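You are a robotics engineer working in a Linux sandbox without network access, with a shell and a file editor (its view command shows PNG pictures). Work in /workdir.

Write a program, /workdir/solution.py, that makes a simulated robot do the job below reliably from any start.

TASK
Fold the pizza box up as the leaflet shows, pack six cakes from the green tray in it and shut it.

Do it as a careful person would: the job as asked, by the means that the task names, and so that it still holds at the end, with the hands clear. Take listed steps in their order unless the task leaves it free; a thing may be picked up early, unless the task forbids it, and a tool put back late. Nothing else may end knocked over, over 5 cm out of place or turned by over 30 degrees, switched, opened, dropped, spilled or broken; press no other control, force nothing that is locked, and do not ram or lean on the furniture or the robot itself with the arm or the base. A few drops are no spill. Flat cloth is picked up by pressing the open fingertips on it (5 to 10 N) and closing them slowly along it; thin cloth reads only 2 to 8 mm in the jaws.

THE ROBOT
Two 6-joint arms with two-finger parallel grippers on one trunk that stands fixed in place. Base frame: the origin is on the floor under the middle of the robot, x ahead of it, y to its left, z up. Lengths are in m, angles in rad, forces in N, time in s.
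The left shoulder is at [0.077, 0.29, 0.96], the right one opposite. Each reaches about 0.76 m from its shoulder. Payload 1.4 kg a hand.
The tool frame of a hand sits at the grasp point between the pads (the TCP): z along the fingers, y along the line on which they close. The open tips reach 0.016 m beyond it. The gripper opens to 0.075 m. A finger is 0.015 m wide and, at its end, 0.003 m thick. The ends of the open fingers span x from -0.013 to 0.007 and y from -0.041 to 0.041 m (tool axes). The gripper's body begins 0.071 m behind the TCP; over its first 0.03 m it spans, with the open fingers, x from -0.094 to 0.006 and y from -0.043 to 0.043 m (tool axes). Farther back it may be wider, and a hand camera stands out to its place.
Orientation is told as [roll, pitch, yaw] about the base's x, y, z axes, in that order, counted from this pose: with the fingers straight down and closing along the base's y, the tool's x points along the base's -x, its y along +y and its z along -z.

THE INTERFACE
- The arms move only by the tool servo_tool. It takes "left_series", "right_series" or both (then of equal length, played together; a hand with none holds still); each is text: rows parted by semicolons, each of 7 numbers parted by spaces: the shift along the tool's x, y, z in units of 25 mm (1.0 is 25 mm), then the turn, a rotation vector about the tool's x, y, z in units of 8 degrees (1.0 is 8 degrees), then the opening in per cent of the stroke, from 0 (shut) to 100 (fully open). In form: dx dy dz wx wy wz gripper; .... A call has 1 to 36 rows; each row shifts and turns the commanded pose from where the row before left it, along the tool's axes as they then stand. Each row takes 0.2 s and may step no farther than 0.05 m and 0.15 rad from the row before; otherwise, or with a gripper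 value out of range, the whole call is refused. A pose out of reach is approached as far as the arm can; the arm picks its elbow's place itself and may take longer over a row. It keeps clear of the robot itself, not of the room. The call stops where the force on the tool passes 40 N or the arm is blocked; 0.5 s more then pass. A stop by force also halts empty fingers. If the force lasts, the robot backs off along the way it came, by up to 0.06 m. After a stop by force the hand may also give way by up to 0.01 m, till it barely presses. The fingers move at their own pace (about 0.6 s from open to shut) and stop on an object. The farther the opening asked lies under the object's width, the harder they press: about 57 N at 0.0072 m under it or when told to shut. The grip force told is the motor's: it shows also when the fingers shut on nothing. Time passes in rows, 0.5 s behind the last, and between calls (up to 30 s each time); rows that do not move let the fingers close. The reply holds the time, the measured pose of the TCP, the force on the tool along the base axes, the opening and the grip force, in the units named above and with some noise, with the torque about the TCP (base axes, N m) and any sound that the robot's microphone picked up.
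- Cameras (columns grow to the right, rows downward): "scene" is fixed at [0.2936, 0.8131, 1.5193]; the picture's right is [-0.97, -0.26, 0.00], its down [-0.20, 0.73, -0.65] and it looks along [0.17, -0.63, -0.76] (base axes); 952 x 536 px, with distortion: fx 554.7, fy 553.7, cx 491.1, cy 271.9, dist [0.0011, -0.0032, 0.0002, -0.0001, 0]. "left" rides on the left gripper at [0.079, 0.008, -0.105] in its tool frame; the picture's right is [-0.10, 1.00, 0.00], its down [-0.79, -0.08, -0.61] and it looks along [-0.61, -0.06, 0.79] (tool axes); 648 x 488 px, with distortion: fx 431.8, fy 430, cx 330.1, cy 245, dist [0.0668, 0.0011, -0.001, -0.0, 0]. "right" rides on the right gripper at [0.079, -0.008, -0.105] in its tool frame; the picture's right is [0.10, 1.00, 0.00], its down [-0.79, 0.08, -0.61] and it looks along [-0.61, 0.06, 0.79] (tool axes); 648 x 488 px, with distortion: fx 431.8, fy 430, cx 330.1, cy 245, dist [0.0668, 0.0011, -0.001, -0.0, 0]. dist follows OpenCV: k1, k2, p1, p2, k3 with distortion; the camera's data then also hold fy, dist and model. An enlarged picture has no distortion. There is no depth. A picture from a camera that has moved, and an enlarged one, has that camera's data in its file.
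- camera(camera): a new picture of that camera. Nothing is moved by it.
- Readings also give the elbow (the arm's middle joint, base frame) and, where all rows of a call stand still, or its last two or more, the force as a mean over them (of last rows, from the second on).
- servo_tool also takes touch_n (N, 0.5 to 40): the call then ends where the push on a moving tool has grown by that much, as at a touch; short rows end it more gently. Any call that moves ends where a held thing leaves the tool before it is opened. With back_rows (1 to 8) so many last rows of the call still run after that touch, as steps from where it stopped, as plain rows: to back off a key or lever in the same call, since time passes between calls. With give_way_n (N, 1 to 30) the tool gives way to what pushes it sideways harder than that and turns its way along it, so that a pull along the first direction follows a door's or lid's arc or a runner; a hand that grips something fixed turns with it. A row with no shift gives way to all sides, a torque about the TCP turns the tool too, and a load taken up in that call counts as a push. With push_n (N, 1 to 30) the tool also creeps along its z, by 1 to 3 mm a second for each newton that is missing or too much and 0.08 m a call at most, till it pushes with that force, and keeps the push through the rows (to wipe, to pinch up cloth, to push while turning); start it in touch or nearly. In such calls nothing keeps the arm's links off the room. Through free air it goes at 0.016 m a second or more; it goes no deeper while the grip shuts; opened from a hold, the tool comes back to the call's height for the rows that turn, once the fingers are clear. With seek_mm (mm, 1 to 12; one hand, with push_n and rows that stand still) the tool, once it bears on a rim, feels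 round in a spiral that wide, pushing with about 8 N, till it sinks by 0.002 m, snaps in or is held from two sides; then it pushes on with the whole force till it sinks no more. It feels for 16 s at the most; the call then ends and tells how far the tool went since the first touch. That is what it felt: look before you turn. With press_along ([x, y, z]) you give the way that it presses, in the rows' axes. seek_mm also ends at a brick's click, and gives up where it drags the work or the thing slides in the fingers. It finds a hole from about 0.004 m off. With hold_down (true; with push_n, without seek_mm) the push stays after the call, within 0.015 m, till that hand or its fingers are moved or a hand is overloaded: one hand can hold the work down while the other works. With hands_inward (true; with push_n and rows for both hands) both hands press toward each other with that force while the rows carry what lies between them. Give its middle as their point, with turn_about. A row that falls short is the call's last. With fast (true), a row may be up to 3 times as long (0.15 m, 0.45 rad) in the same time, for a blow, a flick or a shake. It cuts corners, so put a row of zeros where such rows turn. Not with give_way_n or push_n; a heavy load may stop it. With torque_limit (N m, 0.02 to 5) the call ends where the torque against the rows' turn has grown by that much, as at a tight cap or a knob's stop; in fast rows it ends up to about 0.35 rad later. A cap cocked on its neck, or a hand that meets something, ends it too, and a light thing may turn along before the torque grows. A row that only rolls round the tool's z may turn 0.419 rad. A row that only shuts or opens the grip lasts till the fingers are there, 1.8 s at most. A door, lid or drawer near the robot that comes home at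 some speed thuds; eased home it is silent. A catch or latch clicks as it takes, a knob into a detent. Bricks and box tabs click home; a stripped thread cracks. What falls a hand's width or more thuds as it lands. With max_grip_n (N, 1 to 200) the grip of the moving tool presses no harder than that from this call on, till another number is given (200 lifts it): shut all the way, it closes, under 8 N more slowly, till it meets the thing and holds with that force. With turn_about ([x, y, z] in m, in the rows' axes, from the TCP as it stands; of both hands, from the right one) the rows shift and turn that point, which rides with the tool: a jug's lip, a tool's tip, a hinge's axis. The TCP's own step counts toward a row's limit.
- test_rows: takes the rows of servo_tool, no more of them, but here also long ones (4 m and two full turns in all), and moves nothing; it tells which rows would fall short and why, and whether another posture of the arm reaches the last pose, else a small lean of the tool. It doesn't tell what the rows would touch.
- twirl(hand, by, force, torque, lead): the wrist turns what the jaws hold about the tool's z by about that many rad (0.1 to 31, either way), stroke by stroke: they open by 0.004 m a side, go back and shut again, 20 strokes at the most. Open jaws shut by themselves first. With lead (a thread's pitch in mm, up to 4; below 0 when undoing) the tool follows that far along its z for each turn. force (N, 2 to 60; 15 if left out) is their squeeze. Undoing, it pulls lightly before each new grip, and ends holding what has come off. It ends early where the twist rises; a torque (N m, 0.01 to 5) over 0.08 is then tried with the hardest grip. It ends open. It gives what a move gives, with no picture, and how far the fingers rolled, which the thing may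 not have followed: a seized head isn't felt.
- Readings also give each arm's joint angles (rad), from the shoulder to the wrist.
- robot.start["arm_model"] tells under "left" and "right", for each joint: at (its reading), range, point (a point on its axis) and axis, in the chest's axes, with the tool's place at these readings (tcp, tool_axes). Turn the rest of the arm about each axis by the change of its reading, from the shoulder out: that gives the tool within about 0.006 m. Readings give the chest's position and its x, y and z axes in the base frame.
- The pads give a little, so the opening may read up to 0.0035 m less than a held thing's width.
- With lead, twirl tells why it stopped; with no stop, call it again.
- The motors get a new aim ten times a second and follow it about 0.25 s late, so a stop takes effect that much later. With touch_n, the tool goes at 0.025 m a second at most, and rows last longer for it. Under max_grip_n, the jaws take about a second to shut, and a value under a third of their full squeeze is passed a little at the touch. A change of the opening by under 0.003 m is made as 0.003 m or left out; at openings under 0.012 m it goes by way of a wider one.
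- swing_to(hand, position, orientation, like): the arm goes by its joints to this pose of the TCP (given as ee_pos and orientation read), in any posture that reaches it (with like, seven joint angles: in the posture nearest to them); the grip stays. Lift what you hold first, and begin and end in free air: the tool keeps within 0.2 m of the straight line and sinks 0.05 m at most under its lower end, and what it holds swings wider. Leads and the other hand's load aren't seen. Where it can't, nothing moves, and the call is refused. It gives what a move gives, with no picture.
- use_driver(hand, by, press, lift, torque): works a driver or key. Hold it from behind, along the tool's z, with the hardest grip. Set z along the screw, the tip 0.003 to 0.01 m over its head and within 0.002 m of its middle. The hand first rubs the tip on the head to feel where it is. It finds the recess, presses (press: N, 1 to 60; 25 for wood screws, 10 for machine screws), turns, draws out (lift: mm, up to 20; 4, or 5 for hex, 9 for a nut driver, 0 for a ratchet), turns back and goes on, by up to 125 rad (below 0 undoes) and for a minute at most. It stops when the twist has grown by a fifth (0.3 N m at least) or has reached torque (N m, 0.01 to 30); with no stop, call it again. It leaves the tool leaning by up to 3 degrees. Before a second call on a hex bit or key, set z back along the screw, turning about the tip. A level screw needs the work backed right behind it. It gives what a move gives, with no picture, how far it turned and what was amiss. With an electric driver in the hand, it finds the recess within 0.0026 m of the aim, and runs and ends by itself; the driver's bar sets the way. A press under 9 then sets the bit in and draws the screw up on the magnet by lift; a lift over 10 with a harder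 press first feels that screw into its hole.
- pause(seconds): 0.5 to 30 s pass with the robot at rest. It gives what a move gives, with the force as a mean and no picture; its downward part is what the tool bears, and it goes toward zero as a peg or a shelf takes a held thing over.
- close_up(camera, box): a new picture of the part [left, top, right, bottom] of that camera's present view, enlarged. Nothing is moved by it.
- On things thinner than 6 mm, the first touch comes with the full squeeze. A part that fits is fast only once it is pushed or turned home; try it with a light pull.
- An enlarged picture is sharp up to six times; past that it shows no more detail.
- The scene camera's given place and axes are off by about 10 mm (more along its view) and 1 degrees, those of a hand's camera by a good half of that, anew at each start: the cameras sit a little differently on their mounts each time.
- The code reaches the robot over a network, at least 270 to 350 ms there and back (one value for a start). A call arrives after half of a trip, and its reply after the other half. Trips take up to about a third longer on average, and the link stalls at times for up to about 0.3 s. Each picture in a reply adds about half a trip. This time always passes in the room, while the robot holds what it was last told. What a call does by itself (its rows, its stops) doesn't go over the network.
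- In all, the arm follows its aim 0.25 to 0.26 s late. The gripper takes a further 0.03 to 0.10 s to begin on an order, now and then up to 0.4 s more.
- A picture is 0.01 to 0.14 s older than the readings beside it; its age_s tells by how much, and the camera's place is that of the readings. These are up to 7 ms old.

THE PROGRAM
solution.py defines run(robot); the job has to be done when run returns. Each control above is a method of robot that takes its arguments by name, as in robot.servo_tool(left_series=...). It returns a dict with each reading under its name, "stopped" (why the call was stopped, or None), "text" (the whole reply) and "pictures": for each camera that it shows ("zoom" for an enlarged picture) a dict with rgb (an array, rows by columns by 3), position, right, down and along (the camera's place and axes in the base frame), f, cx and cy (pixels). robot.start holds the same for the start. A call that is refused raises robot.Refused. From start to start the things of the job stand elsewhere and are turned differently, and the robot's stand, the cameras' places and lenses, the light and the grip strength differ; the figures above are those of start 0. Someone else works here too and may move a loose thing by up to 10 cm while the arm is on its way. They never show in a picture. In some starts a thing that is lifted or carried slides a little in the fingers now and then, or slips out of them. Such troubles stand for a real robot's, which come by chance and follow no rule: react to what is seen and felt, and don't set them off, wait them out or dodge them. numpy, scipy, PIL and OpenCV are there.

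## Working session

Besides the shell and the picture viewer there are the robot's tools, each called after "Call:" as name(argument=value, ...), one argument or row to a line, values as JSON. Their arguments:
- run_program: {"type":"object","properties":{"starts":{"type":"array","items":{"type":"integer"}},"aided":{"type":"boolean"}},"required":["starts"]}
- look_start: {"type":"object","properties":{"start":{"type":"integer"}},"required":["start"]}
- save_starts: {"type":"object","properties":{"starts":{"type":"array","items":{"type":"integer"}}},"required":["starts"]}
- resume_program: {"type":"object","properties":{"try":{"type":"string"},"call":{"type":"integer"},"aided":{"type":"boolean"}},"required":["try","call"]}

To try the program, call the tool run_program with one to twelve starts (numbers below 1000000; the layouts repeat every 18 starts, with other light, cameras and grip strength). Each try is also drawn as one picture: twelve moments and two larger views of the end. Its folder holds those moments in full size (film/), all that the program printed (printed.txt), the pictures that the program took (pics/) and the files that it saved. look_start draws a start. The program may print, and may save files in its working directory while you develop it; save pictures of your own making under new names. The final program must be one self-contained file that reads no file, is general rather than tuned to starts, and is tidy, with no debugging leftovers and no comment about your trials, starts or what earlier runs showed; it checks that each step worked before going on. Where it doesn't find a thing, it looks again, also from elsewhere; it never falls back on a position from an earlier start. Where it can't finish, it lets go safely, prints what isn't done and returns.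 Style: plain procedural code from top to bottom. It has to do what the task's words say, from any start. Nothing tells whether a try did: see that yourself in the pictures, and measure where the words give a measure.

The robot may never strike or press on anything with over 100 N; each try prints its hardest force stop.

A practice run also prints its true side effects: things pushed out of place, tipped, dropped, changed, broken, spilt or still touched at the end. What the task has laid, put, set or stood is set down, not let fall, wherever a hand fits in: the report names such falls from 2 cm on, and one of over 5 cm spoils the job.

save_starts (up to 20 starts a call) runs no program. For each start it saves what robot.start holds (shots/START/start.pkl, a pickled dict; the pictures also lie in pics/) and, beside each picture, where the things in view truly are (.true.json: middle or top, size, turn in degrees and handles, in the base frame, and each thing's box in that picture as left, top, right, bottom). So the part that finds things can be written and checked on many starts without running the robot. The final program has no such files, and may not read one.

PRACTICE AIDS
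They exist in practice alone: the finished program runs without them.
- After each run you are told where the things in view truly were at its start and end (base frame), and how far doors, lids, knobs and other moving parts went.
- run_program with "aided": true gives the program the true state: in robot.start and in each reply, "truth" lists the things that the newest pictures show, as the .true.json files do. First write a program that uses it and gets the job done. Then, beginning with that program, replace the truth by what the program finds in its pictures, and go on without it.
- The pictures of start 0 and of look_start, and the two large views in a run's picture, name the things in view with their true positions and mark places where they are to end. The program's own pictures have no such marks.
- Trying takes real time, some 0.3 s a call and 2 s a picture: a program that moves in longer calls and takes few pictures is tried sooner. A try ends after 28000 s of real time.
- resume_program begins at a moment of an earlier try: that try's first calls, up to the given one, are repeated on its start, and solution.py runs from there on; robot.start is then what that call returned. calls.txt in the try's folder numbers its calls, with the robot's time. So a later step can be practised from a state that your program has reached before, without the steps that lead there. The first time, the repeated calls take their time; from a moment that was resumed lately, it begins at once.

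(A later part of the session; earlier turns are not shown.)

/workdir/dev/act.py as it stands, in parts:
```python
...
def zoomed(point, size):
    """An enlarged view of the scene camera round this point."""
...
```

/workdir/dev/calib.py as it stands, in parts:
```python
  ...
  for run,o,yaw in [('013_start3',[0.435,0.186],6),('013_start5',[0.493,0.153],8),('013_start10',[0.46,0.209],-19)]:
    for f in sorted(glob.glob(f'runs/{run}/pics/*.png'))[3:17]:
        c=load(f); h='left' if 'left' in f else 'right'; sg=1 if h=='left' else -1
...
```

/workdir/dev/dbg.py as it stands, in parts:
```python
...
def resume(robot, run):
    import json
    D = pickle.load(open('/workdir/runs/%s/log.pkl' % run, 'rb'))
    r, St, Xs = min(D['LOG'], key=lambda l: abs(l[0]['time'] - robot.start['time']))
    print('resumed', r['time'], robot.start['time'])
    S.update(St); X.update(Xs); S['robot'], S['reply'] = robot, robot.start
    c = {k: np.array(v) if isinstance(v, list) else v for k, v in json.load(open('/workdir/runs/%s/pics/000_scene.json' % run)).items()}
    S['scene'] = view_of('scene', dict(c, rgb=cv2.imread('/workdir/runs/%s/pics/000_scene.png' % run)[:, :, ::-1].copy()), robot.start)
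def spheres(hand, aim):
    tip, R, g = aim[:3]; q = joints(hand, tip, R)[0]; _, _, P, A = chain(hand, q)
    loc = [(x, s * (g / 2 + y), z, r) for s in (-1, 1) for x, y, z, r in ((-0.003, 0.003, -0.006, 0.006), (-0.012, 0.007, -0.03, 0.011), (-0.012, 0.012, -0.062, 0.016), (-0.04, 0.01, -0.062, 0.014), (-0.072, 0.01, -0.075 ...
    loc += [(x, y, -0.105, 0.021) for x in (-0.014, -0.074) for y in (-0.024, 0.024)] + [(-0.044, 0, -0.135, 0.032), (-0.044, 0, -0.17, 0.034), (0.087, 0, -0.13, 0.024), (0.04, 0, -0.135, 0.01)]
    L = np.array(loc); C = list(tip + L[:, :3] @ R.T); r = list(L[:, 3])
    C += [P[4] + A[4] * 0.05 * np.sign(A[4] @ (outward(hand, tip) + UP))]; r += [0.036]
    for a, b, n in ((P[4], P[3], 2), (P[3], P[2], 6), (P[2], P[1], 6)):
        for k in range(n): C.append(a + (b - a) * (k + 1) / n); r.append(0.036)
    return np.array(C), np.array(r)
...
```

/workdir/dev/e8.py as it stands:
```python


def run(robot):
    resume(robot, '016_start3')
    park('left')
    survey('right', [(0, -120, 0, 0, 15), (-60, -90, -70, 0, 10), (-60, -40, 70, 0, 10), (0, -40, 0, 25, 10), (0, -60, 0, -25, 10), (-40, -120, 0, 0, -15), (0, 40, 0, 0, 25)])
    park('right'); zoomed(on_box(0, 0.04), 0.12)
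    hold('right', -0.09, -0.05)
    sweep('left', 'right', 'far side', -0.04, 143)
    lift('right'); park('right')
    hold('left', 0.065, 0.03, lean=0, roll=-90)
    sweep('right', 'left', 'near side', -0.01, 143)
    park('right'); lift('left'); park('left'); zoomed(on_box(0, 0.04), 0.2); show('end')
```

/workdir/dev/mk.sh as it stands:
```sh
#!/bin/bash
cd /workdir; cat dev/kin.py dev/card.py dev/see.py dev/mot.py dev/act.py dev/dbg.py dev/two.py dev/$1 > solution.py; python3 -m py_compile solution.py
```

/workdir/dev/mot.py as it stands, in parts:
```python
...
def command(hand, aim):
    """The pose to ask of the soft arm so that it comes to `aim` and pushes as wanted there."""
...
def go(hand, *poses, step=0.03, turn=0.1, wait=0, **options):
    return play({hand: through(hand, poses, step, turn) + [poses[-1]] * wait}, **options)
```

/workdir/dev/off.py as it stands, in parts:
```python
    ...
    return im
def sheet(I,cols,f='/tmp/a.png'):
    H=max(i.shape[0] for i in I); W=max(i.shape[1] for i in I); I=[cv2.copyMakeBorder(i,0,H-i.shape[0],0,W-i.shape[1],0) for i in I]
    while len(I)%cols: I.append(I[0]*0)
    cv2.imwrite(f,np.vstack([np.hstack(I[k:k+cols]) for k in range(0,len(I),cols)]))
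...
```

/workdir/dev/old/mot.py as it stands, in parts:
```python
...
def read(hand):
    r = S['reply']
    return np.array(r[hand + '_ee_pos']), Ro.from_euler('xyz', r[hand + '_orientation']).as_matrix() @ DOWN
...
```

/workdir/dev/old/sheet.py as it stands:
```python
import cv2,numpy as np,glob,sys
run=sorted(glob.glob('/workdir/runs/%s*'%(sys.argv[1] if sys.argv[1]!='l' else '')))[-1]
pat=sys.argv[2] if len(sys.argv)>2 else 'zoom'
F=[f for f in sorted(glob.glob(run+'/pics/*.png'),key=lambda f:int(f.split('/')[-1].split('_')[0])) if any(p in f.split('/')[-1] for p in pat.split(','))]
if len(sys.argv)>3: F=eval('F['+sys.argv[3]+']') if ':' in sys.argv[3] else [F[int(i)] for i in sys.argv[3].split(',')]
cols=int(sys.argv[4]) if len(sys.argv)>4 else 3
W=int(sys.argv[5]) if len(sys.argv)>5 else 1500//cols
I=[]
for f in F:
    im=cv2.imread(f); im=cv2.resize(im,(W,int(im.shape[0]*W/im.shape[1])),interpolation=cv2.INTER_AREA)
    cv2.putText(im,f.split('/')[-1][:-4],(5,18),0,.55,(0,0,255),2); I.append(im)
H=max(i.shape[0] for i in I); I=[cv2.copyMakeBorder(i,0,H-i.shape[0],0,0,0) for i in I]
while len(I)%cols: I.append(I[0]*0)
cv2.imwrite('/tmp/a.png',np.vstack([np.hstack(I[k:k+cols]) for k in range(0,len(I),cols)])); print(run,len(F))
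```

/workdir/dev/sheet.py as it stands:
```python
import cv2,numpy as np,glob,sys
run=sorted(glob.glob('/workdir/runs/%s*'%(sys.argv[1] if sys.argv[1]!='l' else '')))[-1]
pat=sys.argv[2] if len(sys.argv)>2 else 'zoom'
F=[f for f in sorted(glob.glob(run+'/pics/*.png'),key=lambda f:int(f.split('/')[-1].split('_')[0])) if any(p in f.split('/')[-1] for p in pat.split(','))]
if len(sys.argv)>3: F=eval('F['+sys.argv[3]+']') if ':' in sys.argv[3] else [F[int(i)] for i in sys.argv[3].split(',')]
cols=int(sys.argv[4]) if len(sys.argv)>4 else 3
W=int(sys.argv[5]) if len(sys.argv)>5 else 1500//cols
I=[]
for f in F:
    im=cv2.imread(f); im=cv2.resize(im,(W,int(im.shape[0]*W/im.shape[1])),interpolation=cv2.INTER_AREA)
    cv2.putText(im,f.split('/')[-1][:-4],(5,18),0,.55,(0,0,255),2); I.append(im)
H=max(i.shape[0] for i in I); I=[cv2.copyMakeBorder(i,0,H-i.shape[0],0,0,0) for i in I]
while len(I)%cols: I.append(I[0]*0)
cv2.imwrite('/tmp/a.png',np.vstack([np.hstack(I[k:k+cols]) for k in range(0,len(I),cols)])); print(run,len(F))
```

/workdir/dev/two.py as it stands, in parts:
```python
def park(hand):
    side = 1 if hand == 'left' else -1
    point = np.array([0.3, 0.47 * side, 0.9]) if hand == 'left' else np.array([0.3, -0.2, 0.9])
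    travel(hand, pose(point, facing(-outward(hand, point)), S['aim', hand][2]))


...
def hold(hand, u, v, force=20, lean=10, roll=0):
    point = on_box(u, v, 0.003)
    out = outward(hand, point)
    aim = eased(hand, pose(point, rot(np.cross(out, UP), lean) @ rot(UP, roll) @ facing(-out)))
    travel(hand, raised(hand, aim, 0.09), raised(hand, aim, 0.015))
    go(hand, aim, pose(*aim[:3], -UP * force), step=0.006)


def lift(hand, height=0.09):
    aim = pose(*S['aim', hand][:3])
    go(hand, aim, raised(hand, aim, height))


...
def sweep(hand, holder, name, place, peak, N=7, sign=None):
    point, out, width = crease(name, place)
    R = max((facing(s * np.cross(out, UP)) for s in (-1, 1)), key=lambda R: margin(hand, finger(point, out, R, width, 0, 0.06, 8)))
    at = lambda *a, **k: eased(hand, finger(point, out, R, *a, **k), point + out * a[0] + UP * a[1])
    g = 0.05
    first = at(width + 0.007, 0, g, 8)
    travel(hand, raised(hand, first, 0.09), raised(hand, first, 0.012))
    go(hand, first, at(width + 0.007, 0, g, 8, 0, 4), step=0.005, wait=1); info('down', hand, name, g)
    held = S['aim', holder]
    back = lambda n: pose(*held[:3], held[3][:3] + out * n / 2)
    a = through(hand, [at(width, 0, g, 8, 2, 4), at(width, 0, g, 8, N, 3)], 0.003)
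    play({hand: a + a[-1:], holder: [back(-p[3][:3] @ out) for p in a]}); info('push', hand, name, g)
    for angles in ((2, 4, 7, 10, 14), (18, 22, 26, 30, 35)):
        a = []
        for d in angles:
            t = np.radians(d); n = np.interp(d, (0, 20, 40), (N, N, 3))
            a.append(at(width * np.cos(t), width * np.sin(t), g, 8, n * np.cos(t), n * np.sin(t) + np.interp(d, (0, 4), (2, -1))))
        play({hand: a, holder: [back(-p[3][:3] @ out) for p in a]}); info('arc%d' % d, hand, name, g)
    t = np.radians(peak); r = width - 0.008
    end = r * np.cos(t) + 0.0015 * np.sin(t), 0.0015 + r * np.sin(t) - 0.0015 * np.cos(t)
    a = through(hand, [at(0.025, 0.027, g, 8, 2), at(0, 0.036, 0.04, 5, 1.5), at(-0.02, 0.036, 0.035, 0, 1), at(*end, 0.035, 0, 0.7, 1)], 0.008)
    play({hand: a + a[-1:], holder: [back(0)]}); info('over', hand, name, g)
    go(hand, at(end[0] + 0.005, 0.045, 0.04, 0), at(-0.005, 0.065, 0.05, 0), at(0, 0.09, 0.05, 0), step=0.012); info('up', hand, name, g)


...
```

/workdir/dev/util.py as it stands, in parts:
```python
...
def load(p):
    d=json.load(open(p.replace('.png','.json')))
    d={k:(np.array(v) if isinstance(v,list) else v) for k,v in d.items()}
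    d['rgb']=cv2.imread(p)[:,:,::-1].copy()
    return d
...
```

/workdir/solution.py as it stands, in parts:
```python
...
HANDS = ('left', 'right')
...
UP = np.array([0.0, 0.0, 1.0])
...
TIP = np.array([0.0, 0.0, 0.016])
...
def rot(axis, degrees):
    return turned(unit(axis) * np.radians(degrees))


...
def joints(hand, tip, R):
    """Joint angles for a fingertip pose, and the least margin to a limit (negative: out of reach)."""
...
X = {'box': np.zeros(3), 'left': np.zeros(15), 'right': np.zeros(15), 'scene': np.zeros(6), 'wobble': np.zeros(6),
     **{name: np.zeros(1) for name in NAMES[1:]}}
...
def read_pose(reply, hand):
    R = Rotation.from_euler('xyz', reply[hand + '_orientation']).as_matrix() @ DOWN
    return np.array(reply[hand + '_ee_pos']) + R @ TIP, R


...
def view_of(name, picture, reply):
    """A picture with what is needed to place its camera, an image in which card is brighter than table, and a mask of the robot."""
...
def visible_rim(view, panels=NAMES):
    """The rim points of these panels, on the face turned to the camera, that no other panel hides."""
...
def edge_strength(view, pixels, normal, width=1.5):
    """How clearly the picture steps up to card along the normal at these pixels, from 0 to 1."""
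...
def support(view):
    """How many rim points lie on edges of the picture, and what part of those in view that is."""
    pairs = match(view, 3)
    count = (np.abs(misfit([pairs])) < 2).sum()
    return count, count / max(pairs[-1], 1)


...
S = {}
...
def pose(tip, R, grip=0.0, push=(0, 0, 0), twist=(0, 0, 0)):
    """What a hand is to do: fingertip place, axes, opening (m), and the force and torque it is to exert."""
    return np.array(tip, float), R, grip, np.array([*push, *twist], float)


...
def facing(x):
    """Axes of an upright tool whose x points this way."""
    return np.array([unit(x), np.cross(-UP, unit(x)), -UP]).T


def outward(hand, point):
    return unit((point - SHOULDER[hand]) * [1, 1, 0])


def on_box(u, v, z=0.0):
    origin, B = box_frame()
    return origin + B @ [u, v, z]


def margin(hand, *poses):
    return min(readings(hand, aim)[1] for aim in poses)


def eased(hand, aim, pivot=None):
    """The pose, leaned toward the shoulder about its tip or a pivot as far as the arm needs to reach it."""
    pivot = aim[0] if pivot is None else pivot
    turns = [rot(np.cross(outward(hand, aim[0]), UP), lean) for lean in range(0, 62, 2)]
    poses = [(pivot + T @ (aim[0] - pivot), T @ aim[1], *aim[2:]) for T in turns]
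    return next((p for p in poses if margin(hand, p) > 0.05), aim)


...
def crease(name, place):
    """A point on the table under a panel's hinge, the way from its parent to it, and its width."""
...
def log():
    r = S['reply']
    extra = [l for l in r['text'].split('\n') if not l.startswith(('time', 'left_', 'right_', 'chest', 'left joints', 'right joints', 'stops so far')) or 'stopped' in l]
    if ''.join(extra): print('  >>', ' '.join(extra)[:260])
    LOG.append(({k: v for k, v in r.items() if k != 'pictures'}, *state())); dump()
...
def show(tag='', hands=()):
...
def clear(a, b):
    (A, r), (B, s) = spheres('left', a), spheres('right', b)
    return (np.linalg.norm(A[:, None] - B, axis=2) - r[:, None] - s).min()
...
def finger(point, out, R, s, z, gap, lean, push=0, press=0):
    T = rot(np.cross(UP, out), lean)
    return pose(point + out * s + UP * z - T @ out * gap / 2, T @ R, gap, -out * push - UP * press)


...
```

```bash
cd /workdir; cat > /tmp/s.py <<'E'
import itertools
exec(open('/workdir/solution.py').read())
def hp(hand,u,v,lean,roll):
    point = on_box(u, v, 0.003); out = outward(hand, point)
    return eased(hand, pose(point, rot(np.cross(out, UP), lean) @ rot(UP, roll) @ facing(-out)))
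for box in ((0.417,0.234,7),(0.44,0.3,7),(0.40,0.2,-15),(0.42,0.25,25)):
  X['box']=np.array([box[0],box[1],np.radians(box[2])])
  for name,w,h in (('near side','right','left'),('near side','left','right'),('far side','left','right'),('far side','right','left')):
    res=[]
    for place in (-0.06,-0.02,0.02,0.06):
      point,out,width=crease(name,place)
      for s in (-1,1):
        R=facing(s*np.cross(out,UP))
        W=[eased(w,finger(point,out,R,*a),point+out*a[0]+UP*a[1]) for a in ((0.058,0,0.04,8),(0.035,0.03,0.03,8))]
        if margin(w,*W)<0.04: continue
        for u,dv,lean,roll in itertools.product((0.04,0.09),(-0.03,0.03),(0,25),(-80,0,80)):
            H=hp(h,u*(1 if name[0]=='n' else -1),place+dv,lean,roll)
            if margin(h,H)<0.04: continue
            c=min(clear(*((a,H) if w=='left' else (H,a))) for a in W)
            res.append((round(c*1000),place,s,u,dv,lean,roll,round(np.degrees(np.arccos(-W[0][1][2,2]))),round(np.degrees(np.arccos(-H[1][2,2])))))
    print(box,name,w,sorted(res)[::-1][:2])
E
python3 /tmp/s.py
```

```text
(0.417, 0.234, 7) near side right [(62, 0.02, -1, 0.09, 0.03, 25, 80, 23, 25), (60, -0.02, -1, 0.04, 0.03, 0, 80, 16, 0)]
(0.417, 0.234, 7) near side left [(69, -0.02, -1, 0.09, -0.03, 25, 0, 8, 43), (68, -0.02, -1, 0.09, -0.03, 0, 0, 8, 44)]
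(0.417, 0.234, 7) far side left [(124, -0.06, 1, 0.09, -0.03, 25, -80, 6, 25), (108, -0.02, 1, 0.09, -0.03, 25, -80, 8, 25)]
(0.417, 0.234, 7) far side right [(79, -0.06, 1, 0.09, 0.03, 25, 80, 52, 25), (75, -0.06, 1, 0.09, 0.03, 25, -80, 52, 25)]
(0.44, 0.3, 7) near side right [(70, -0.02, -1, 0.09, 0.03, 25, 80, 29, 25), (69, 0.06, -1, 0.04, 0.03, 25, 80, 46, 25)]
(0.44, 0.3, 7) near side left [(55, -0.02, -1, 0.09, -0.03, 25, 0, 8, 65), (53, -0.06, -1, 0.09, -0.03, 0, 0, 8, 54)]
(0.44, 0.3, 7) far side left [(114, 0.06, 1, 0.04, -0.03, 25, -80, 0, 49), (112, 0.06, 1, 0.04, -0.03, 0, -80, 0, 48)]
(0.44, 0.3, 7) far side right []
(0.4, 0.2, -15) near side right [(53, 0.06, -1, 0.09, 0.03, 25, 80, 36, 25), (48, 0.06, -1, 0.09, 0.03, 25, -80, 36, 25)]
(0.4, 0.2, -15) near side left [(124, 0.06, -1, 0.09, -0.03, 25, 0, 8, 43), (124, 0.06, -1, 0.09, -0.03, 0, 0, 8, 42)]
(0.4, 0.2, -15) far side left [(83, -0.06, 1, 0.09, -0.03, 25, -80, 6, 25), (71, -0.02, 1, 0.09, -0.03, 25, -80, 6, 25)]
(0.4, 0.2, -15) far side right [(139, -0.06, 1, 0.09, 0.03, 25, -80, 28, 25), (135, -0.02, 1, 0.09, 0.03, 25, 80, 36, 25)]
(0.42, 0.25, 25) near side right [(78, -0.06, -1, 0.09, 0.03, 0, 80, 8, 0), (75, -0.02, -1, 0.09, 0.03, 0, 80, 10, 0)]
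(0.42, 0.25, 25) near side left [(17, 0.02, 1, 0.09, -0.03, 0, -80, 8, 56), (16, 0.02, 1, 0.09, -0.03, 25, -80, 8, 57)]
(0.42, 0.25, 25) far side left [(154, -0.06, 1, 0.09, -0.03, 25, -80, 8, 25), (150, -0.02, 1, 0.09, -0.03, 25, -80, 8, 25)]
(0.42, 0.25, 25) far side right []
```

```bash
cd /workdir; python3 - <<'E'
s=open('/workdir/dev/e8.py').read()
s=s.replace("hold('left', 0.065, 0.03, lean=0, roll=-90)","hold('left', 0.05, 0.01, lean=0, roll=80)").replace("'near side', -0.01, 143","'near side', -0.02, 143, sign=-1").replace("hold('right', -0.09, -0.05)","hold('right', -0.09, -0.06, lean=25, roll=-80)").replace("'far side', -0.04, 143","'far side', -0.04, 143, sign=1")
open('/workdir/dev/e8.py','w').write(s)
s=open('/workdir/dev/two.py').read()
s=s.replace("    R = max((facing(s * np.cross(out, UP)) for s in (-1, 1)), key=lambda R: margin(hand, finger(point, out, R, width, 0, 0.06, 8)))","    R = facing(sign * np.cross(out, UP))")
open('/workdir/dev/two.py','w').write(s)
E
sh dev/mk.sh e8.py; python3 dev/mock.py 3 29 | grep -v "^[a-z0-9]* box"
```

```text
resumed 83.9 83.9
calibrated right 7 0.88 [ -1. -11.  11.  -4.   0. -21.   0.  -0.  -2.   4.   4.   1.   9. -15.  15.]
CLOSE 14 at 12/15
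CLOSE 12 at 10/12
CLOSE 13 at 0/8
CLOSE 14 at 1/13
end t=186 box [0.417, 0.234] 7.0/0 
mock: time 187 calls 32 pics 9
```

Call:
resume_program(
  try="016_start3",
  call=29,
  aided=true,
)

```text
start 3: the program ran to its end; ended at 193 s after 41 calls; force stops 0; side effects: none; picture: runs/021_start3/film.png
truly, at the start (base frame, m): pizza box middle [0.435, 0.186, 0.741], turned 6.0 degrees; cake middle [0.452, -0.251, 0.758], turned -1.0 degrees; pizza box inside top [0.435, 0.188, 0.743], turned 6.0 degrees; cake middle [0.454, -0.173, 0.758], turned -1.0 degrees; cake middle [0.376, -0.093, 0.758], turned -1.0 degrees; cake middle [0.374, -0.171, 0.758], turned -1.0 degrees; cake middle [0.372, -0.249, 0.758], turned -1.0 degrees; cake middle [0.456, -0.095, 0.758], turned -1.0 degrees; green tray middle [0.414, -0.172, 0.747], turned -1.0 degrees; pizza box left front ear middle [0.32, 0.066, 0.741], turned to -0.0 degrees (shut 90.0, open 0.0); pizza box left side middle [0.308, 0.173, 0.741], turned to 0.0 degrees (shut 90.0, open 0.0); pizza box front wall middle [0.446, 0.08, 0.741], turned to -0.0 degrees (shut 90.0, open 0.0); pizza box wall top middle [0.449, 0.051, 0.741], turned to -0.0 degrees (shut 90.0, open 0.0); pizza box left back ear middle [0.297, 0.279, 0.741], turned to 0.0 degrees (shut 90.0, open 0.0); pizza box inner wall middle [0.452, 0.023, 0.741], turned to -0.0 degrees (shut 90.0, open 0.0); pizza box back wall middle [0.424, 0.293, 0.741], turned to -0.0 degrees (shut 90.0, open 0.0)
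truly, at the end (base frame, m): pizza box middle [0.36, 0.238, 0.741], turned 4.0 degrees; cake middle [0.452, -0.251, 0.758], turned -1.0 degrees; pizza box inside top [0.36, 0.239, 0.743], turned 4.0 degrees; cake middle [0.454, -0.173, 0.758], turned -1.0 degrees; cake middle [0.376, -0.093, 0.758], turned -1.0 degrees; cake middle [0.456, -0.095, 0.758], turned -1.0 degrees; pizza box front wall middle [0.368, 0.131, 0.742], turned to 0.0 degrees (shut 90.0, open 0.0); pizza box wall top middle [0.371, 0.102, 0.742], turned to 0.0 degrees (shut 90.0, open 0.0); pizza box left side middle [0.233, 0.228, 0.742], turned to 0.1 degrees (shut 90.0, open 0.0); pizza box left front ear middle [0.242, 0.121, 0.742], turned to 0.2 degrees (shut 90.0, open 0.0); pizza box inner wall middle [0.373, 0.074, 0.742], turned to 0.0 degrees (shut 90.0, open 0.0); pizza box back wall middle [0.352, 0.345, 0.742], turned to 0.1 degrees (shut 90.0, open 0.0); pizza box right side middle [0.487, 0.248, 0.742], turned to 0.0 degrees (shut 90.0, open 0.0); pizza box lid middle [0.344, 0.446, 0.742], turned to -0.1 degrees (shut 90.0, open 0.0); pizza box right front ear middle [0.495, 0.14, 0.742], turned to 0.2 degrees (shut 90.0, open 0.0); pizza box lid flap middle [0.336, 0.544, 0.742], turned to 0.0 degrees (shut 90.0, open 0.0)
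truly, parts that move: pizza box left front ear turns from 90 (shut) to 0 (open) degrees: -0 at the start, -0 to 0.2 on the way, 0.2 at the end; pizza box left side turns from 90 (shut) to 0 (open) degrees: 0 at the start, 0 to 0.4 on the way, 0.1 at the end; pizza box front wall turns from 90 (shut) to 0 (open) degrees: -0 at the start, -0 to 0.1 on the way, 0 at the end; pizza box wall top turns from 90 (shut) to 0 (open) degrees: -0 at the start, -0 to -0 on the way, 0 at the end; pizza box left back ear turns from 90 (shut) to 0 (open) degrees: 0 at the start, 0 to 0.3 on the way, 0.3 at the end; pizza box inner wall turns from 90 (shut) to 0 (open) degrees: -0 at the start, -0 to -0 on the way, 0 at the end; pizza box back wall turns from 90 (shut) to 0 (open) degrees: -0 at the start, -0 to 0.1 on the way, 0.1 at the end; pizza box left lid wing turns from 90 (shut) to 0 (open) degrees: 0.1 at the start, 0.1 to 0.1 on the way, 0.1 at the end
resumed 83.9 83.9
calibrated right 7 0.77 [-12.  30.  -7. -31. -15. -27. -14.  -1.  10.  -3.  -6.   4.  -3.   9.  -4.]
  >> stopped in row 10 (right hand): the arm was blocked (hand on something outside); the commanded pose is now the measured one
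down box (5, 7.0) A 0.4 tip [56.6 -2.1] F [2. 9.]
push box (2, 7.0) A -0.0 tip [47.3 -1.2] F [7. 5.]
arc14 box (-34, 7.0) A -0.0 tip [11.5  0.6] F [4. 2.]
arc35 box (-50, 5.0) A -0.0 tip [2.2 5.1] F [-0.  1.]
over box (-51, 4.0) A -0.0 tip [-48.2  12. ] F [ 2. -0.]
up box (-51, 4.0) A -0.0 tip [-4.6 77.9] F [-1. -1.]
CLOSE 13 at 12/15
  >> right hand out of reach, approached as far as the arm can: row 12 (row 12: the arm would meet the other arm; short by 0.006 m and 0.017 rad)
down box (51, 4.0) A 0.1 tip [59.1  4.6] F [-2.  9.]
push box (51, 4.0) A 0.1 tip [45.9  5.4] F [5. 6.]
arc14 box (51, 4.0) A 0.1 tip [5.9 7.8] F [-1. -1.]
arc35 box (51, 4.0) A 0.1 tip [17.5 25.4] F [-2.  0.]
CLOSE 13 at 10/12
over box (51, 4.0) A 0.1 tip [-34.1  20.3] F [0. 1.]
CLOSE 13 at 0/8
  >> right hand out of reach, approached as far as the arm can: row 7 (row 7: the arm would meet the other arm; short by 0.005 m and 0.0 rad)
up box (51, 4.0) A 0.1 tip [-0.8 65.1] F [-4.  0.]
CLOSE 13 at 1/12
  >> right hand out of reach, approached as far as the arm can: row 1 (row 1: the arm would meet the other arm; short by 0.044 m and 0.122 rad)
CLOSE 12 at 4/13
end t=192 box [0.36, 0.238] 4.0/0
```

```bash
cd /workdir; tail -n +29 runs/021_start3/calls.txt | head -30 | tr '\n' ';'; cat > dev/lg.py <<'E'
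import sys,pickle,glob
exec(open('/workdir/solution.py').read())
run=sorted(glob.glob('/workdir/runs/%s*'%sys.argv[1]))[-1]; D=pickle.load(open(run+'/log.pkl','rb')); t0,t1=float(sys.argv[2]),float(sys.argv[3])
for r,St,Xs in D['LOG']:
    if t0<=r['time']<=t1:
        S.update(St); X.update(Xs); S['reply']=r; show(str(r['stopped'] or '')[:30],sys.argv[4].split(','))
E
echo; python3 dev/lg.py 021 84 150 right | cut -c1-160; python3 dev/sheet.py 021 right : 4 400
```

```text
29 83.9 s servo_tool;30 89.7 s servo_tool;31 93.2 s servo_tool;32 93.5 s camera;33 97.2 s servo_tool;34 97.5 s camera;35 103.7 s servo_tool;36 104.1 s camera;37 107.4 s servo_tool;38 107.8 s camera;39 111.0 s servo_tool;40 111.4 s camera;41 113.6 s servo_tool;42 114.0 s camera;43 116.2 s servo_tool;44 116.6 s camera;45 126.0 s servo_tool;46 126.4 s close_up;47 130.7 s servo_tool;48 134.1 s servo_tool;49 139.0 s servo_tool;50 141.1 s servo_tool;51 143.2 s servo_tool;52 145.1 s servo_tool;53 147.2 s servo_tool;54 150.5 s servo_tool;55 153.0 s servo_tool;56 154.7 s servo_tool;57 158.4 s servo_tool;58 160.9 s servo_tool;
 t=90 box [0.417, 0.234] 7.0/0  | [ -91 -419  197] d[0 0 0] r[0 0 0] F[1 0 0] g75
 t=93 box [0.417, 0.234] 7.0/0  | [ -52 -164  146] d[0 2 1] r[0 0 0] F[-3 -3  0] g75
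 t=97 box [0.417, 0.234] 7.0/0  | [-106  -99  154] d[ 0  0 -1] r[0 0 0] F[-1 -2  0] g75
 t=104 box [0.417, 0.234] 7.0/0  | [-66 -91 154] d[-1 -1  1] r[0 0 0] F[-1 -1  1] g75
 t=107 box [0.417, 0.234] 7.0/0  | [ -15 -144  116] d[-3 -1 -8] r[0 1 0] F[-6 -3  0] g75
 t=111 box [0.417, 0.234] 7.0/0  | [-102  -77  131] d[-3 -2  4] r[0 0 0] F[-3 -4  0] g75
 t=114 box [0.417, 0.234] 7.0/0  | [ -74 -155  150] d[ 1 -1 -4] r[0 0 0] F[ 2  2 -1] g75
 t=116 box [0.417, 0.234] 7.0/0  | [-63 -39 126] d[-2 -1 -2] r[0 1 0] F[-3 -4  0] g75
 t=126 box [0.417, 0.234] 7.0/0  | [-161 -415  159] d[ 0 -1 -1] r[0 0 0] F[3 1 1] g75
 t=131 box [0.417, 0.234] 7.0/0  | [-92 -61  17] d[-2 -1 -1] r[0 0 0] F[1 0 2] g0
stopped in row 10 (right hand) t=134 box [0.417, 0.235] 7.0/0  | [-91 -57   6] d[-1  3  3] r[1 0 0] F[0 1 0] g0
 t=139 box [0.417, 0.235] 7.0/0  | [-91 -59   5] d[-1 -2 -1] r[-1  0  0] F[0 0 0] g0
 t=141 box [0.417, 0.235] 7.0/0  | [-91 -59   5] d[-1 -2 -1] r[-1  0  0] F[0 0 0] g0
 t=143 box [0.414, 0.236] 7.0/0  | [-78 -64   5] d[12 -7 -1] r[-1 -2 -2] F[ 0 -1  0] g0
 t=145 box [0.377, 0.237] 7.0/0  | [-78 -64   5] d[13 -7 -1] r[-1 -2 -2] F[0 0 0] g0
 t=147 box [0.361, 0.238] 5.0/0  | [-78 -64   5] d[13 -7 -1] r[-1 -2 -2] F[-1 -1  1] g0
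/workdir/runs/021_start3 7
```

View /workdir/runs/021_start3/film.png

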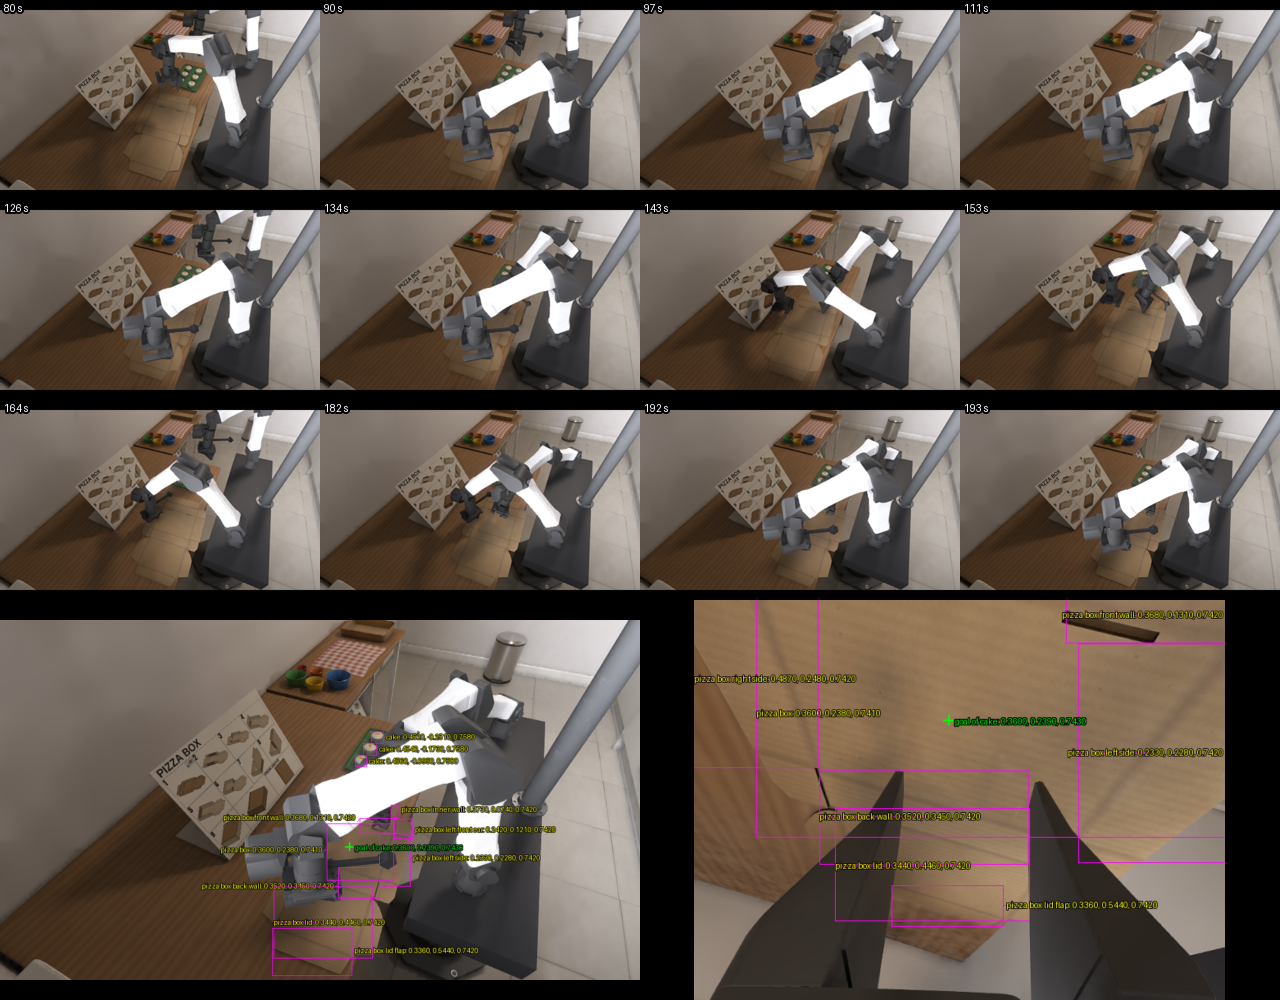

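```bash
cd /workdir; cat > /tmp/s.py <<'E'
import glob,pickle
exec(open('/workdir/solution.py').read())
for run in sorted(glob.glob('/workdir/runs/0[12]*')):
    try: D=pickle.load(open(run+'/log.pkl','rb'))
    except: continue
    if not isinstance(D,dict): continue
    out=[]
    for r,St,Xs in D['LOG']:
        for h in HANDS:
            if ('sent',h) not in St: continue
            a,A=St['sent',h]; b,B=read_pose(r,h)
            dq=joints(h,a,A)[0]-joints(h,b,B)[0]
            e=np.linalg.norm(a-A@TIP-b+B@TIP)
            out.append((round(e*1000),round(np.linalg.norm(Rotation.from_matrix(A.T@B).as_rotvec()),2),dq.round(2).tolist(),h[0],r['time'],(r['stopped'] or '')[:40]))
    print(run[-10:],max(out),[o for o in out if o[-1]][:3])
E
python3 /tmp/s.py | cut -c1-330
```

```text
015_start3 (6, np.float64(0.01), [0.01, 0.01, 0.01, -0.01, -0.01, 0.01], 'l', 7.2, '') []
016_start3 (97, np.float64(0.31), [-0.0, 0.08, 0.05, 0.18, -0.06, -0.03], 'l', 208.8, '') [(41, np.float64(0.16), [0.02, 0.08, 0.02, -0.0, -0.12, 0.01], 'l', 107.4, 'stopped in row 4 (left hand): the force '), (0, np.float64(0.0), [-0.0, 0.0, -0.0, 0.0, 0.0, -0.0], 'r', 107.4, 'stopped in row 4 (left hand): the force ')]
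017_start3 (122, np.float64(0.37), [-0.0, 0.09, 0.07, 0.2, 0.06, 0.04], 'l', 144.7, '') []
018_start3 (122, np.float64(0.39), [0.01, 0.1, 0.06, 0.22, -0.12, -0.04], 'l', 112.7, '') []
019_start3 (119, np.float64(0.37), [0.01, 0.11, 0.06, 0.2, -0.1, -0.03], 'l', 115.2, '') []
020_start3 (90, np.float64(0.25), [0.01, 0.1, 0.05, 0.08, -0.08, -0.02], 'l', 107.5, '') []
021_start3 (403, np.float64(1.37), [-0.71, -1.0, 1.26, 0.12, 0.02, 0.61], 'r', 186.0, '') [(7, np.float64(0.01), [0.0, -0.01, -0.02, 0.03, -0.01, -0.01], 'l', 134.1, 'stopped in row 10 (right hand): the arm '), (152, np.float64(0.43), [0.0, 0.15, 0.08, 0.19, -0.1, -0.03], 'r', 134.1, 'stopped in row 10 (right hand): the arm ')]
```

```bash
cd /workdir; cat dev/off.py; cat > dev/ov.py <<'E'
"""offline helpers: pictures of a run with the logged state"""
import sys,pickle,glob,json
exec(open('/workdir/solution.py').read())
def pictures(run):
    run=sorted(glob.glob('/workdir/runs/%s*'%run))[-1]; D=pickle.load(open(run+'/log.pkl','rb'))
    F=[f for f in sorted(glob.glob(run+'/pics/*.png'),key=lambda f:int(f.split('/')[-1].split('_')[0])) if not f.split('/')[-1].startswith('000')]
    F=F[-len(D['PICS']):]; out=[]
    for f,(name,r,St,Xs) in zip(F,D['PICS']):
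        c={k:np.array(v) if isinstance(v,list) else v for k,v in json.load(open(f.replace('.png','.json'))).items()}; c['rgb']=cv2.imread(f)[:,:,::-1].copy()
        out.append((name,dict(r,pictures={name:c}),St,Xs,f))
    return out
def overlay(view,label='',W=500,fit=True):
    im=np.ascontiguousarray(view['rgb'][:,:,::-1]).copy(); im=np.clip(im*np.clip(130/np.median(im),0.8,2.5),0,255).astype(np.uint8); im[view['open']==0]=im[view['open']==0]*0.75
    _,_,px,n=visible_rim(view)
    s=edge_strength(view,px[None],n[None])[0]
    for p,k in zip(px,s):
        if abs(p).max()<3000: cv2.circle(im,(int(p[0]*8),int(p[1]*8)),12,(0,255,0) if k>0.28 else (0,0,255),-1,cv2.LINE_AA,3)
    im=cv2.resize(im,(W,W*im.shape[0]//im.shape[1]),interpolation=cv2.INTER_AREA); cv2.putText(im,label,(5,18),0,.55,(255,255,0),2); return im
def sheet(I,cols=3):
    H=max(i.shape[0] for i in I); I=[cv2.copyMakeBorder(i,0,H-i.shape[0],0,0,0) for i in I]
    while len(I)%cols: I.append(I[0]*0)
    cv2.imwrite('/tmp/a.png',np.vstack([np.hstack(I[k:k+cols]) for k in range(0,len(I),cols)]))
E
cat > /tmp/s.py <<'E'
exec(open('/workdir/dev/ov.py').read())
P=pictures('021'); X.update(P[7][3]); I=[]
for name,r,St,Xs,f in P[:7]:
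    v=view_of(name,r['pictures'][name],r); I.append(overlay(v,'%d %.2f'%support(v),420))
sheet(I,4)
E
python3 /tmp/s.py
```

```text
import sys,glob,json,time,pickle
for _f in ['kin','card','see']: exec(open('/workdir/dev/%s.py'%_f).read())
sys.path.insert(0,'/workdir/dev'); from util import load
np.set_printoptions(precision=1,suppress=True,linewidth=200)
def draw(view,k=1.0):
    im=np.asarray(view['rgb'])[:,:,::-1].copy(); im=np.clip(im*np.clip(110/np.median(im),1,3),0,255).astype(np.uint8); im[view['open']==0]//=2
    im=cv2.resize(im,None,fx=k,fy=k,interpolation=cv2.INTER_AREA)
    _,_,p,n=visible_rim(view); s=edge_strength(view,p[:,None]+n[:,None]*np.arange(-2,2.1)[:,None],n[:,None]).max(1)
    for q,a in zip(p,s): cv2.circle(im,tuple(np.clip((q+.5)*k-.5,-999,2999).round().astype(int)),1,(0,255,0) if a>.28 else (0,0,255),-1)
    return im
def sheet(I,cols,f='/tmp/a.png'):
    H=max(i.shape[0] for i in I); W=max(i.shape[1] for i in I); I=[cv2.copyMakeBorder(i,0,H-i.shape[0],0,W-i.shape[1],0) for i in I]
    while len(I)%cols: I.append(I[0]*0)
    cv2.imwrite(f,np.vstack([np.hstack(I[k:k+cols]) for k in range(0,len(I),cols)]))
def reset():
    for k in X: X[k]=np.zeros_like(X[k])
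```

View /tmp/a.png

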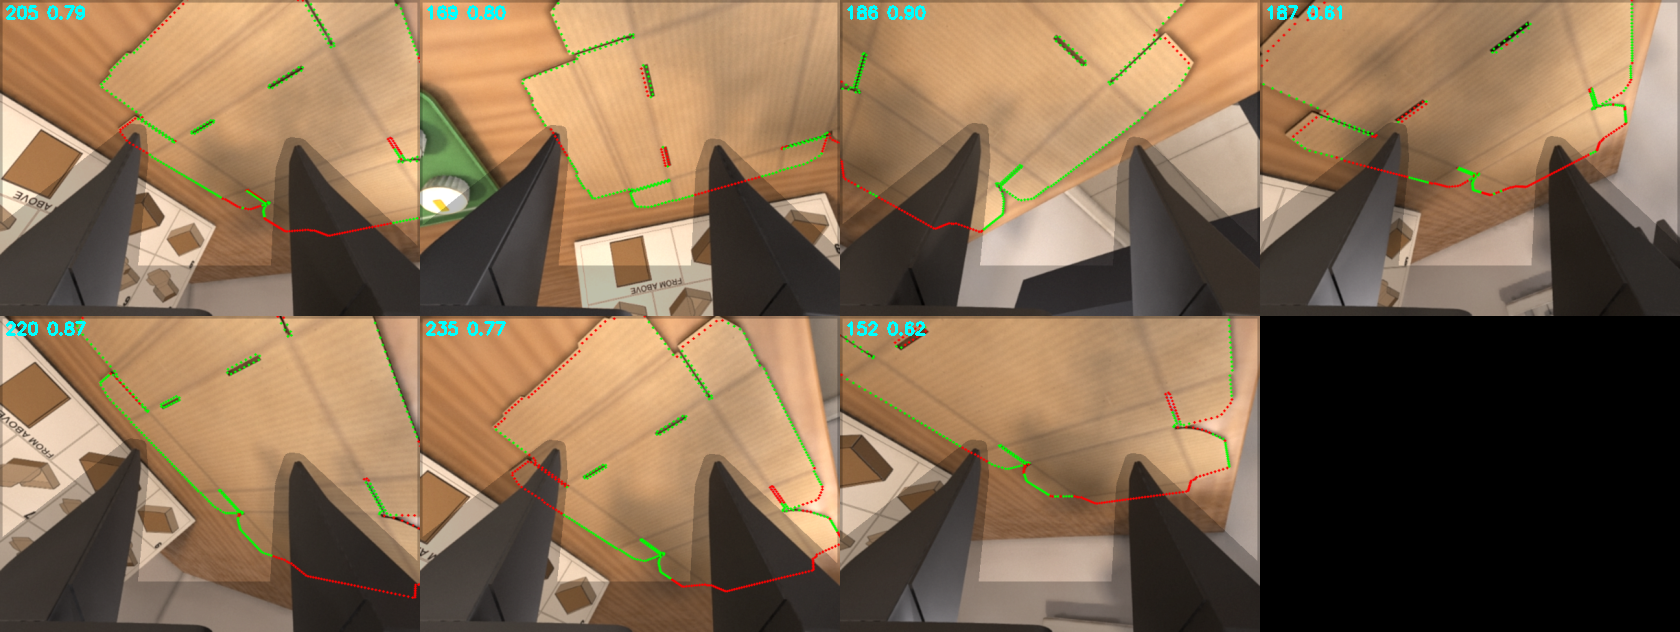

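```bash
cd /workdir; python3 - <<'E'
s=open('/workdir/dev/two.py').read()
s=s.replace("    go(hand, aim, pose(*aim[:3], -UP * force), step=0.006)\n","""    force = min(force, 10 * 0.11 / np.linalg.norm(command(hand, pose(*aim[:3], -UP * 10))[0] - command(hand, aim)[0])); print('hold', round(force))
    go(hand, aim, pose(*aim[:3], -UP * force), step=0.006)
""")
s=s.replace("[0.3, 0.47 * side, 0.9]","[0.22, 0.5, 0.93]")
open('/workdir/dev/two.py','w').write(s)
E
cat > dev/e8.py <<'E'


def run(robot):
    resume(robot, '021_start3'); zoomed(on_box(0, 0.0), 0.1)
    hold('right', -0.09, -0.06, lean=25, roll=-80)
    sweep('left', 'right', 'far side', -0.04, 143, sign=1)
    lift('right'); park('right')
    hold('left', 0.05, 0.01, lean=0, roll=80)
    sweep('right', 'left', 'near side', -0.02, 143, sign=-1)
    park('right'); lift('left'); park('left'); zoomed(on_box(0, 0.04), 0.2); show('end')
E
sh dev/mk.sh e8.py; python3 dev/mock.py 3 45 | grep -v "^[a-z0-9]* box"
```

```text
resumed 126.0 126.0Traceback (most recent call last):
  File "/workdir/dev/mock.py", line 44, in <module>
    G['run'](r); print('mock: time %.0f calls %d pics %d'%(r.t,r.n,r.pics))
    ~~~~~~~~^^^
  File "solution.py", line 708, in run
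    resume(robot, '021_start3'); zoomed(on_box(0, 0.0), 0.1)
    ~~~~~~^^^^^^^^^^^^^^^^^^^^^
  File "/workdir/dev/mock.py", line 42, in fake
    rr=min(D['LOG'],key=lambda l:abs(l[0]['time']-T))[0]; robot.start=dict(rr,pictures=robot.start['pictures']) ; s0=robot.start; robot.r=dict(rr,text='',stopped=None); robot.t=T; real(robot,run); robot.start=pickle.load(open(f'/workdir/shots/{sys.argv[1]}/start.pkl','rb'))
                                                                                                                                                                                    ~~~~^^^^^^^^^^^
  File "solution.py", line 620, in resume
    c = {k: np.array(v) if isinstance(v, list) else v for k, v in json.load(open('/workdir/runs/%s/pics/000_scene.json' % run)).items()}
                                                                            ~~~~^^^^^^^^^^^^^^^^^^^^^^^^^^^^^^^^^^^^^^^^^^^^^^
FileNotFoundError: [Errno 2] No such file or directory: '/workdir/runs/021_start3/pics/000_scene.json'
```

Call:
resume_program(
  try="021_start3",
  call=45,
  aided=true,
)

```text
start 3: the program crashed; ended at 126 s after 0 calls; force stops 0; side effects: none; picture: runs/022_start3/film.png
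truly, at the start (base frame, m): pizza box middle [0.435, 0.186, 0.741], turned 6.0 degrees; cake middle [0.452, -0.251, 0.758], turned -1.0 degrees; pizza box inside top [0.435, 0.188, 0.743], turned 6.0 degrees; cake middle [0.454, -0.173, 0.758], turned -1.0 degrees; cake middle [0.376, -0.093, 0.758], turned -1.0 degrees; cake middle [0.374, -0.171, 0.758], turned -1.0 degrees; cake middle [0.372, -0.249, 0.758], turned -1.0 degrees; cake middle [0.456, -0.095, 0.758], turned -1.0 degrees; green tray middle [0.414, -0.172, 0.747], turned -1.0 degrees; pizza box left front ear middle [0.32, 0.066, 0.741], turned to -0.0 degrees (shut 90.0, open 0.0); pizza box left side middle [0.308, 0.173, 0.741], turned to 0.0 degrees (shut 90.0, open 0.0); pizza box front wall middle [0.446, 0.08, 0.741], turned to -0.0 degrees (shut 90.0, open 0.0); pizza box wall top middle [0.449, 0.051, 0.741], turned to -0.0 degrees (shut 90.0, open 0.0); pizza box left back ear middle [0.297, 0.279, 0.741], turned to 0.0 degrees (shut 90.0, open 0.0); pizza box inner wall middle [0.452, 0.023, 0.741], turned to -0.0 degrees (shut 90.0, open 0.0); pizza box back wall middle [0.424, 0.293, 0.741], turned to -0.0 degrees (shut 90.0, open 0.0)
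truly, at the end (base frame, m): pizza box middle [0.417, 0.234, 0.741], turned 7.0 degrees; cake middle [0.452, -0.251, 0.758], turned -1.0 degrees; pizza box inside top [0.416, 0.235, 0.743], turned 7.0 degrees; cake middle [0.454, -0.173, 0.758], turned -1.0 degrees; cake middle [0.376, -0.093, 0.758], turned -1.0 degrees; cake middle [0.374, -0.171, 0.758], turned -1.0 degrees; cake middle [0.372, -0.249, 0.758], turned -1.0 degrees; cake middle [0.456, -0.095, 0.758], turned -1.0 degrees; pizza box left lid wing middle [0.275, 0.431, 0.742], turned to 0.1 degrees (shut 90.0, open 0.0); pizza box lid middle [0.391, 0.441, 0.742], turned to -0.0 degrees (shut 90.0, open 0.0); pizza box lid flap middle [0.38, 0.538, 0.741], turned to 0.0 degrees (shut 90.0, open 0.0); green tray middle [0.414, -0.172, 0.747], turned -1.0 degrees; pizza box left back ear middle [0.278, 0.324, 0.742], turned to 0.3 degrees (shut 90.0, open 0.0); pizza box back wall middle [0.404, 0.34, 0.742], turned to 0.0 degrees (shut 90.0, open 0.0); pizza box right lid wing middle [0.507, 0.459, 0.742], turned to 0.0 degrees (shut 90.0, open 0.0); pizza box left side middle [0.29, 0.218, 0.742], turned to 0.4 degrees (shut 90.0, open 0.0)
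truly, parts that move: pizza box left front ear turns from 90 (shut) to 0 (open) degrees: -0 at the start, -0 to 0.2 on the way, 0.2 at the end; pizza box left side turns from 90 (shut) to 0 (open) degrees: 0 at the start, 0 to 0.4 on the way, 0.4 at the end; pizza box front wall turns from 90 (shut) to 0 (open) degrees: -0 at the start, -0 to 0.1 on the way, 0.1 at the end; pizza box wall top turns from 90 (shut) to 0 (open) degrees: -0 at the start, -0 to -0 on the way, -0 at the end; pizza box left back ear turns from 90 (shut) to 0 (open) degrees: 0 at the start, 0 to 0.3 on the way, 0.3 at the end; pizza box inner wall turns from 90 (shut) to 0 (open) degrees: -0 at the start, -0 to -0 on the way, -0 at the end; pizza box back wall turns from 90 (shut) to 0 (open) degrees: -0 at the start, -0 to -0 on the way, 0 at the end; pizza box left lid wing turns from 90 (shut) to 0 (open) degrees: 0.1 at the start, 0.1 to 0.1 on the way, 0.1 at the end
resumed 126.0 126.0
Traceback (most recent call last):
  File "solution.py", line 708, in run
    resume(robot, '021_start3'); zoomed(on_box(0, 0.0), 0.1)
    ~~~~~~^^^^^^^^^^^^^^^^^^^^^
  File "solution.py", line 620, in resume
    c = {k: np.array(v) if isinstance(v, list) else v for k, v in json.load(open('/workdir/runs/%s/pics/000_scene.json' % run)).items()}
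                                                                            ~~~~^^^^^^^^^^^^^^^^^^^^^^^^^^^^^^^^^^^^^^^^^^^^^^
FileNotFoundError: [Errno 2] No such file or directory: '/workdir/runs/021_start3/pics/000_scene.json'
```

```bash
cd /workdir; python3 - <<'E'
s=open('/workdir/dev/dbg.py').read()
a=s.index("    c = {k: np.array(v)"); b=s.index("def spheres")
s=s[:a]+"""    s0 = pickle.load(open('/workdir/shots/%s/start.pkl' % run.split('start')[1], 'rb'))
    S['scene'] = view_of('scene', s0['pictures']['scene'], s0); log()
"""+s[b:]
open('/workdir/dev/dbg.py','w').write(s)
E
sh dev/mk.sh e8.py; python3 dev/mock.py 3 45 | grep -v "^[a-z0-9]* box"
```

```text
resumed 126.0 126.0
hold 15
hold 20
CLOSE 13 at 12/15
CLOSE 13 at 10/12
CLOSE 13 at 0/8
CLOSE 19 at 1/12
end t=191 box [0.417, 0.234] 7.0/0 
mock: time 192 calls 23 pics 2
```

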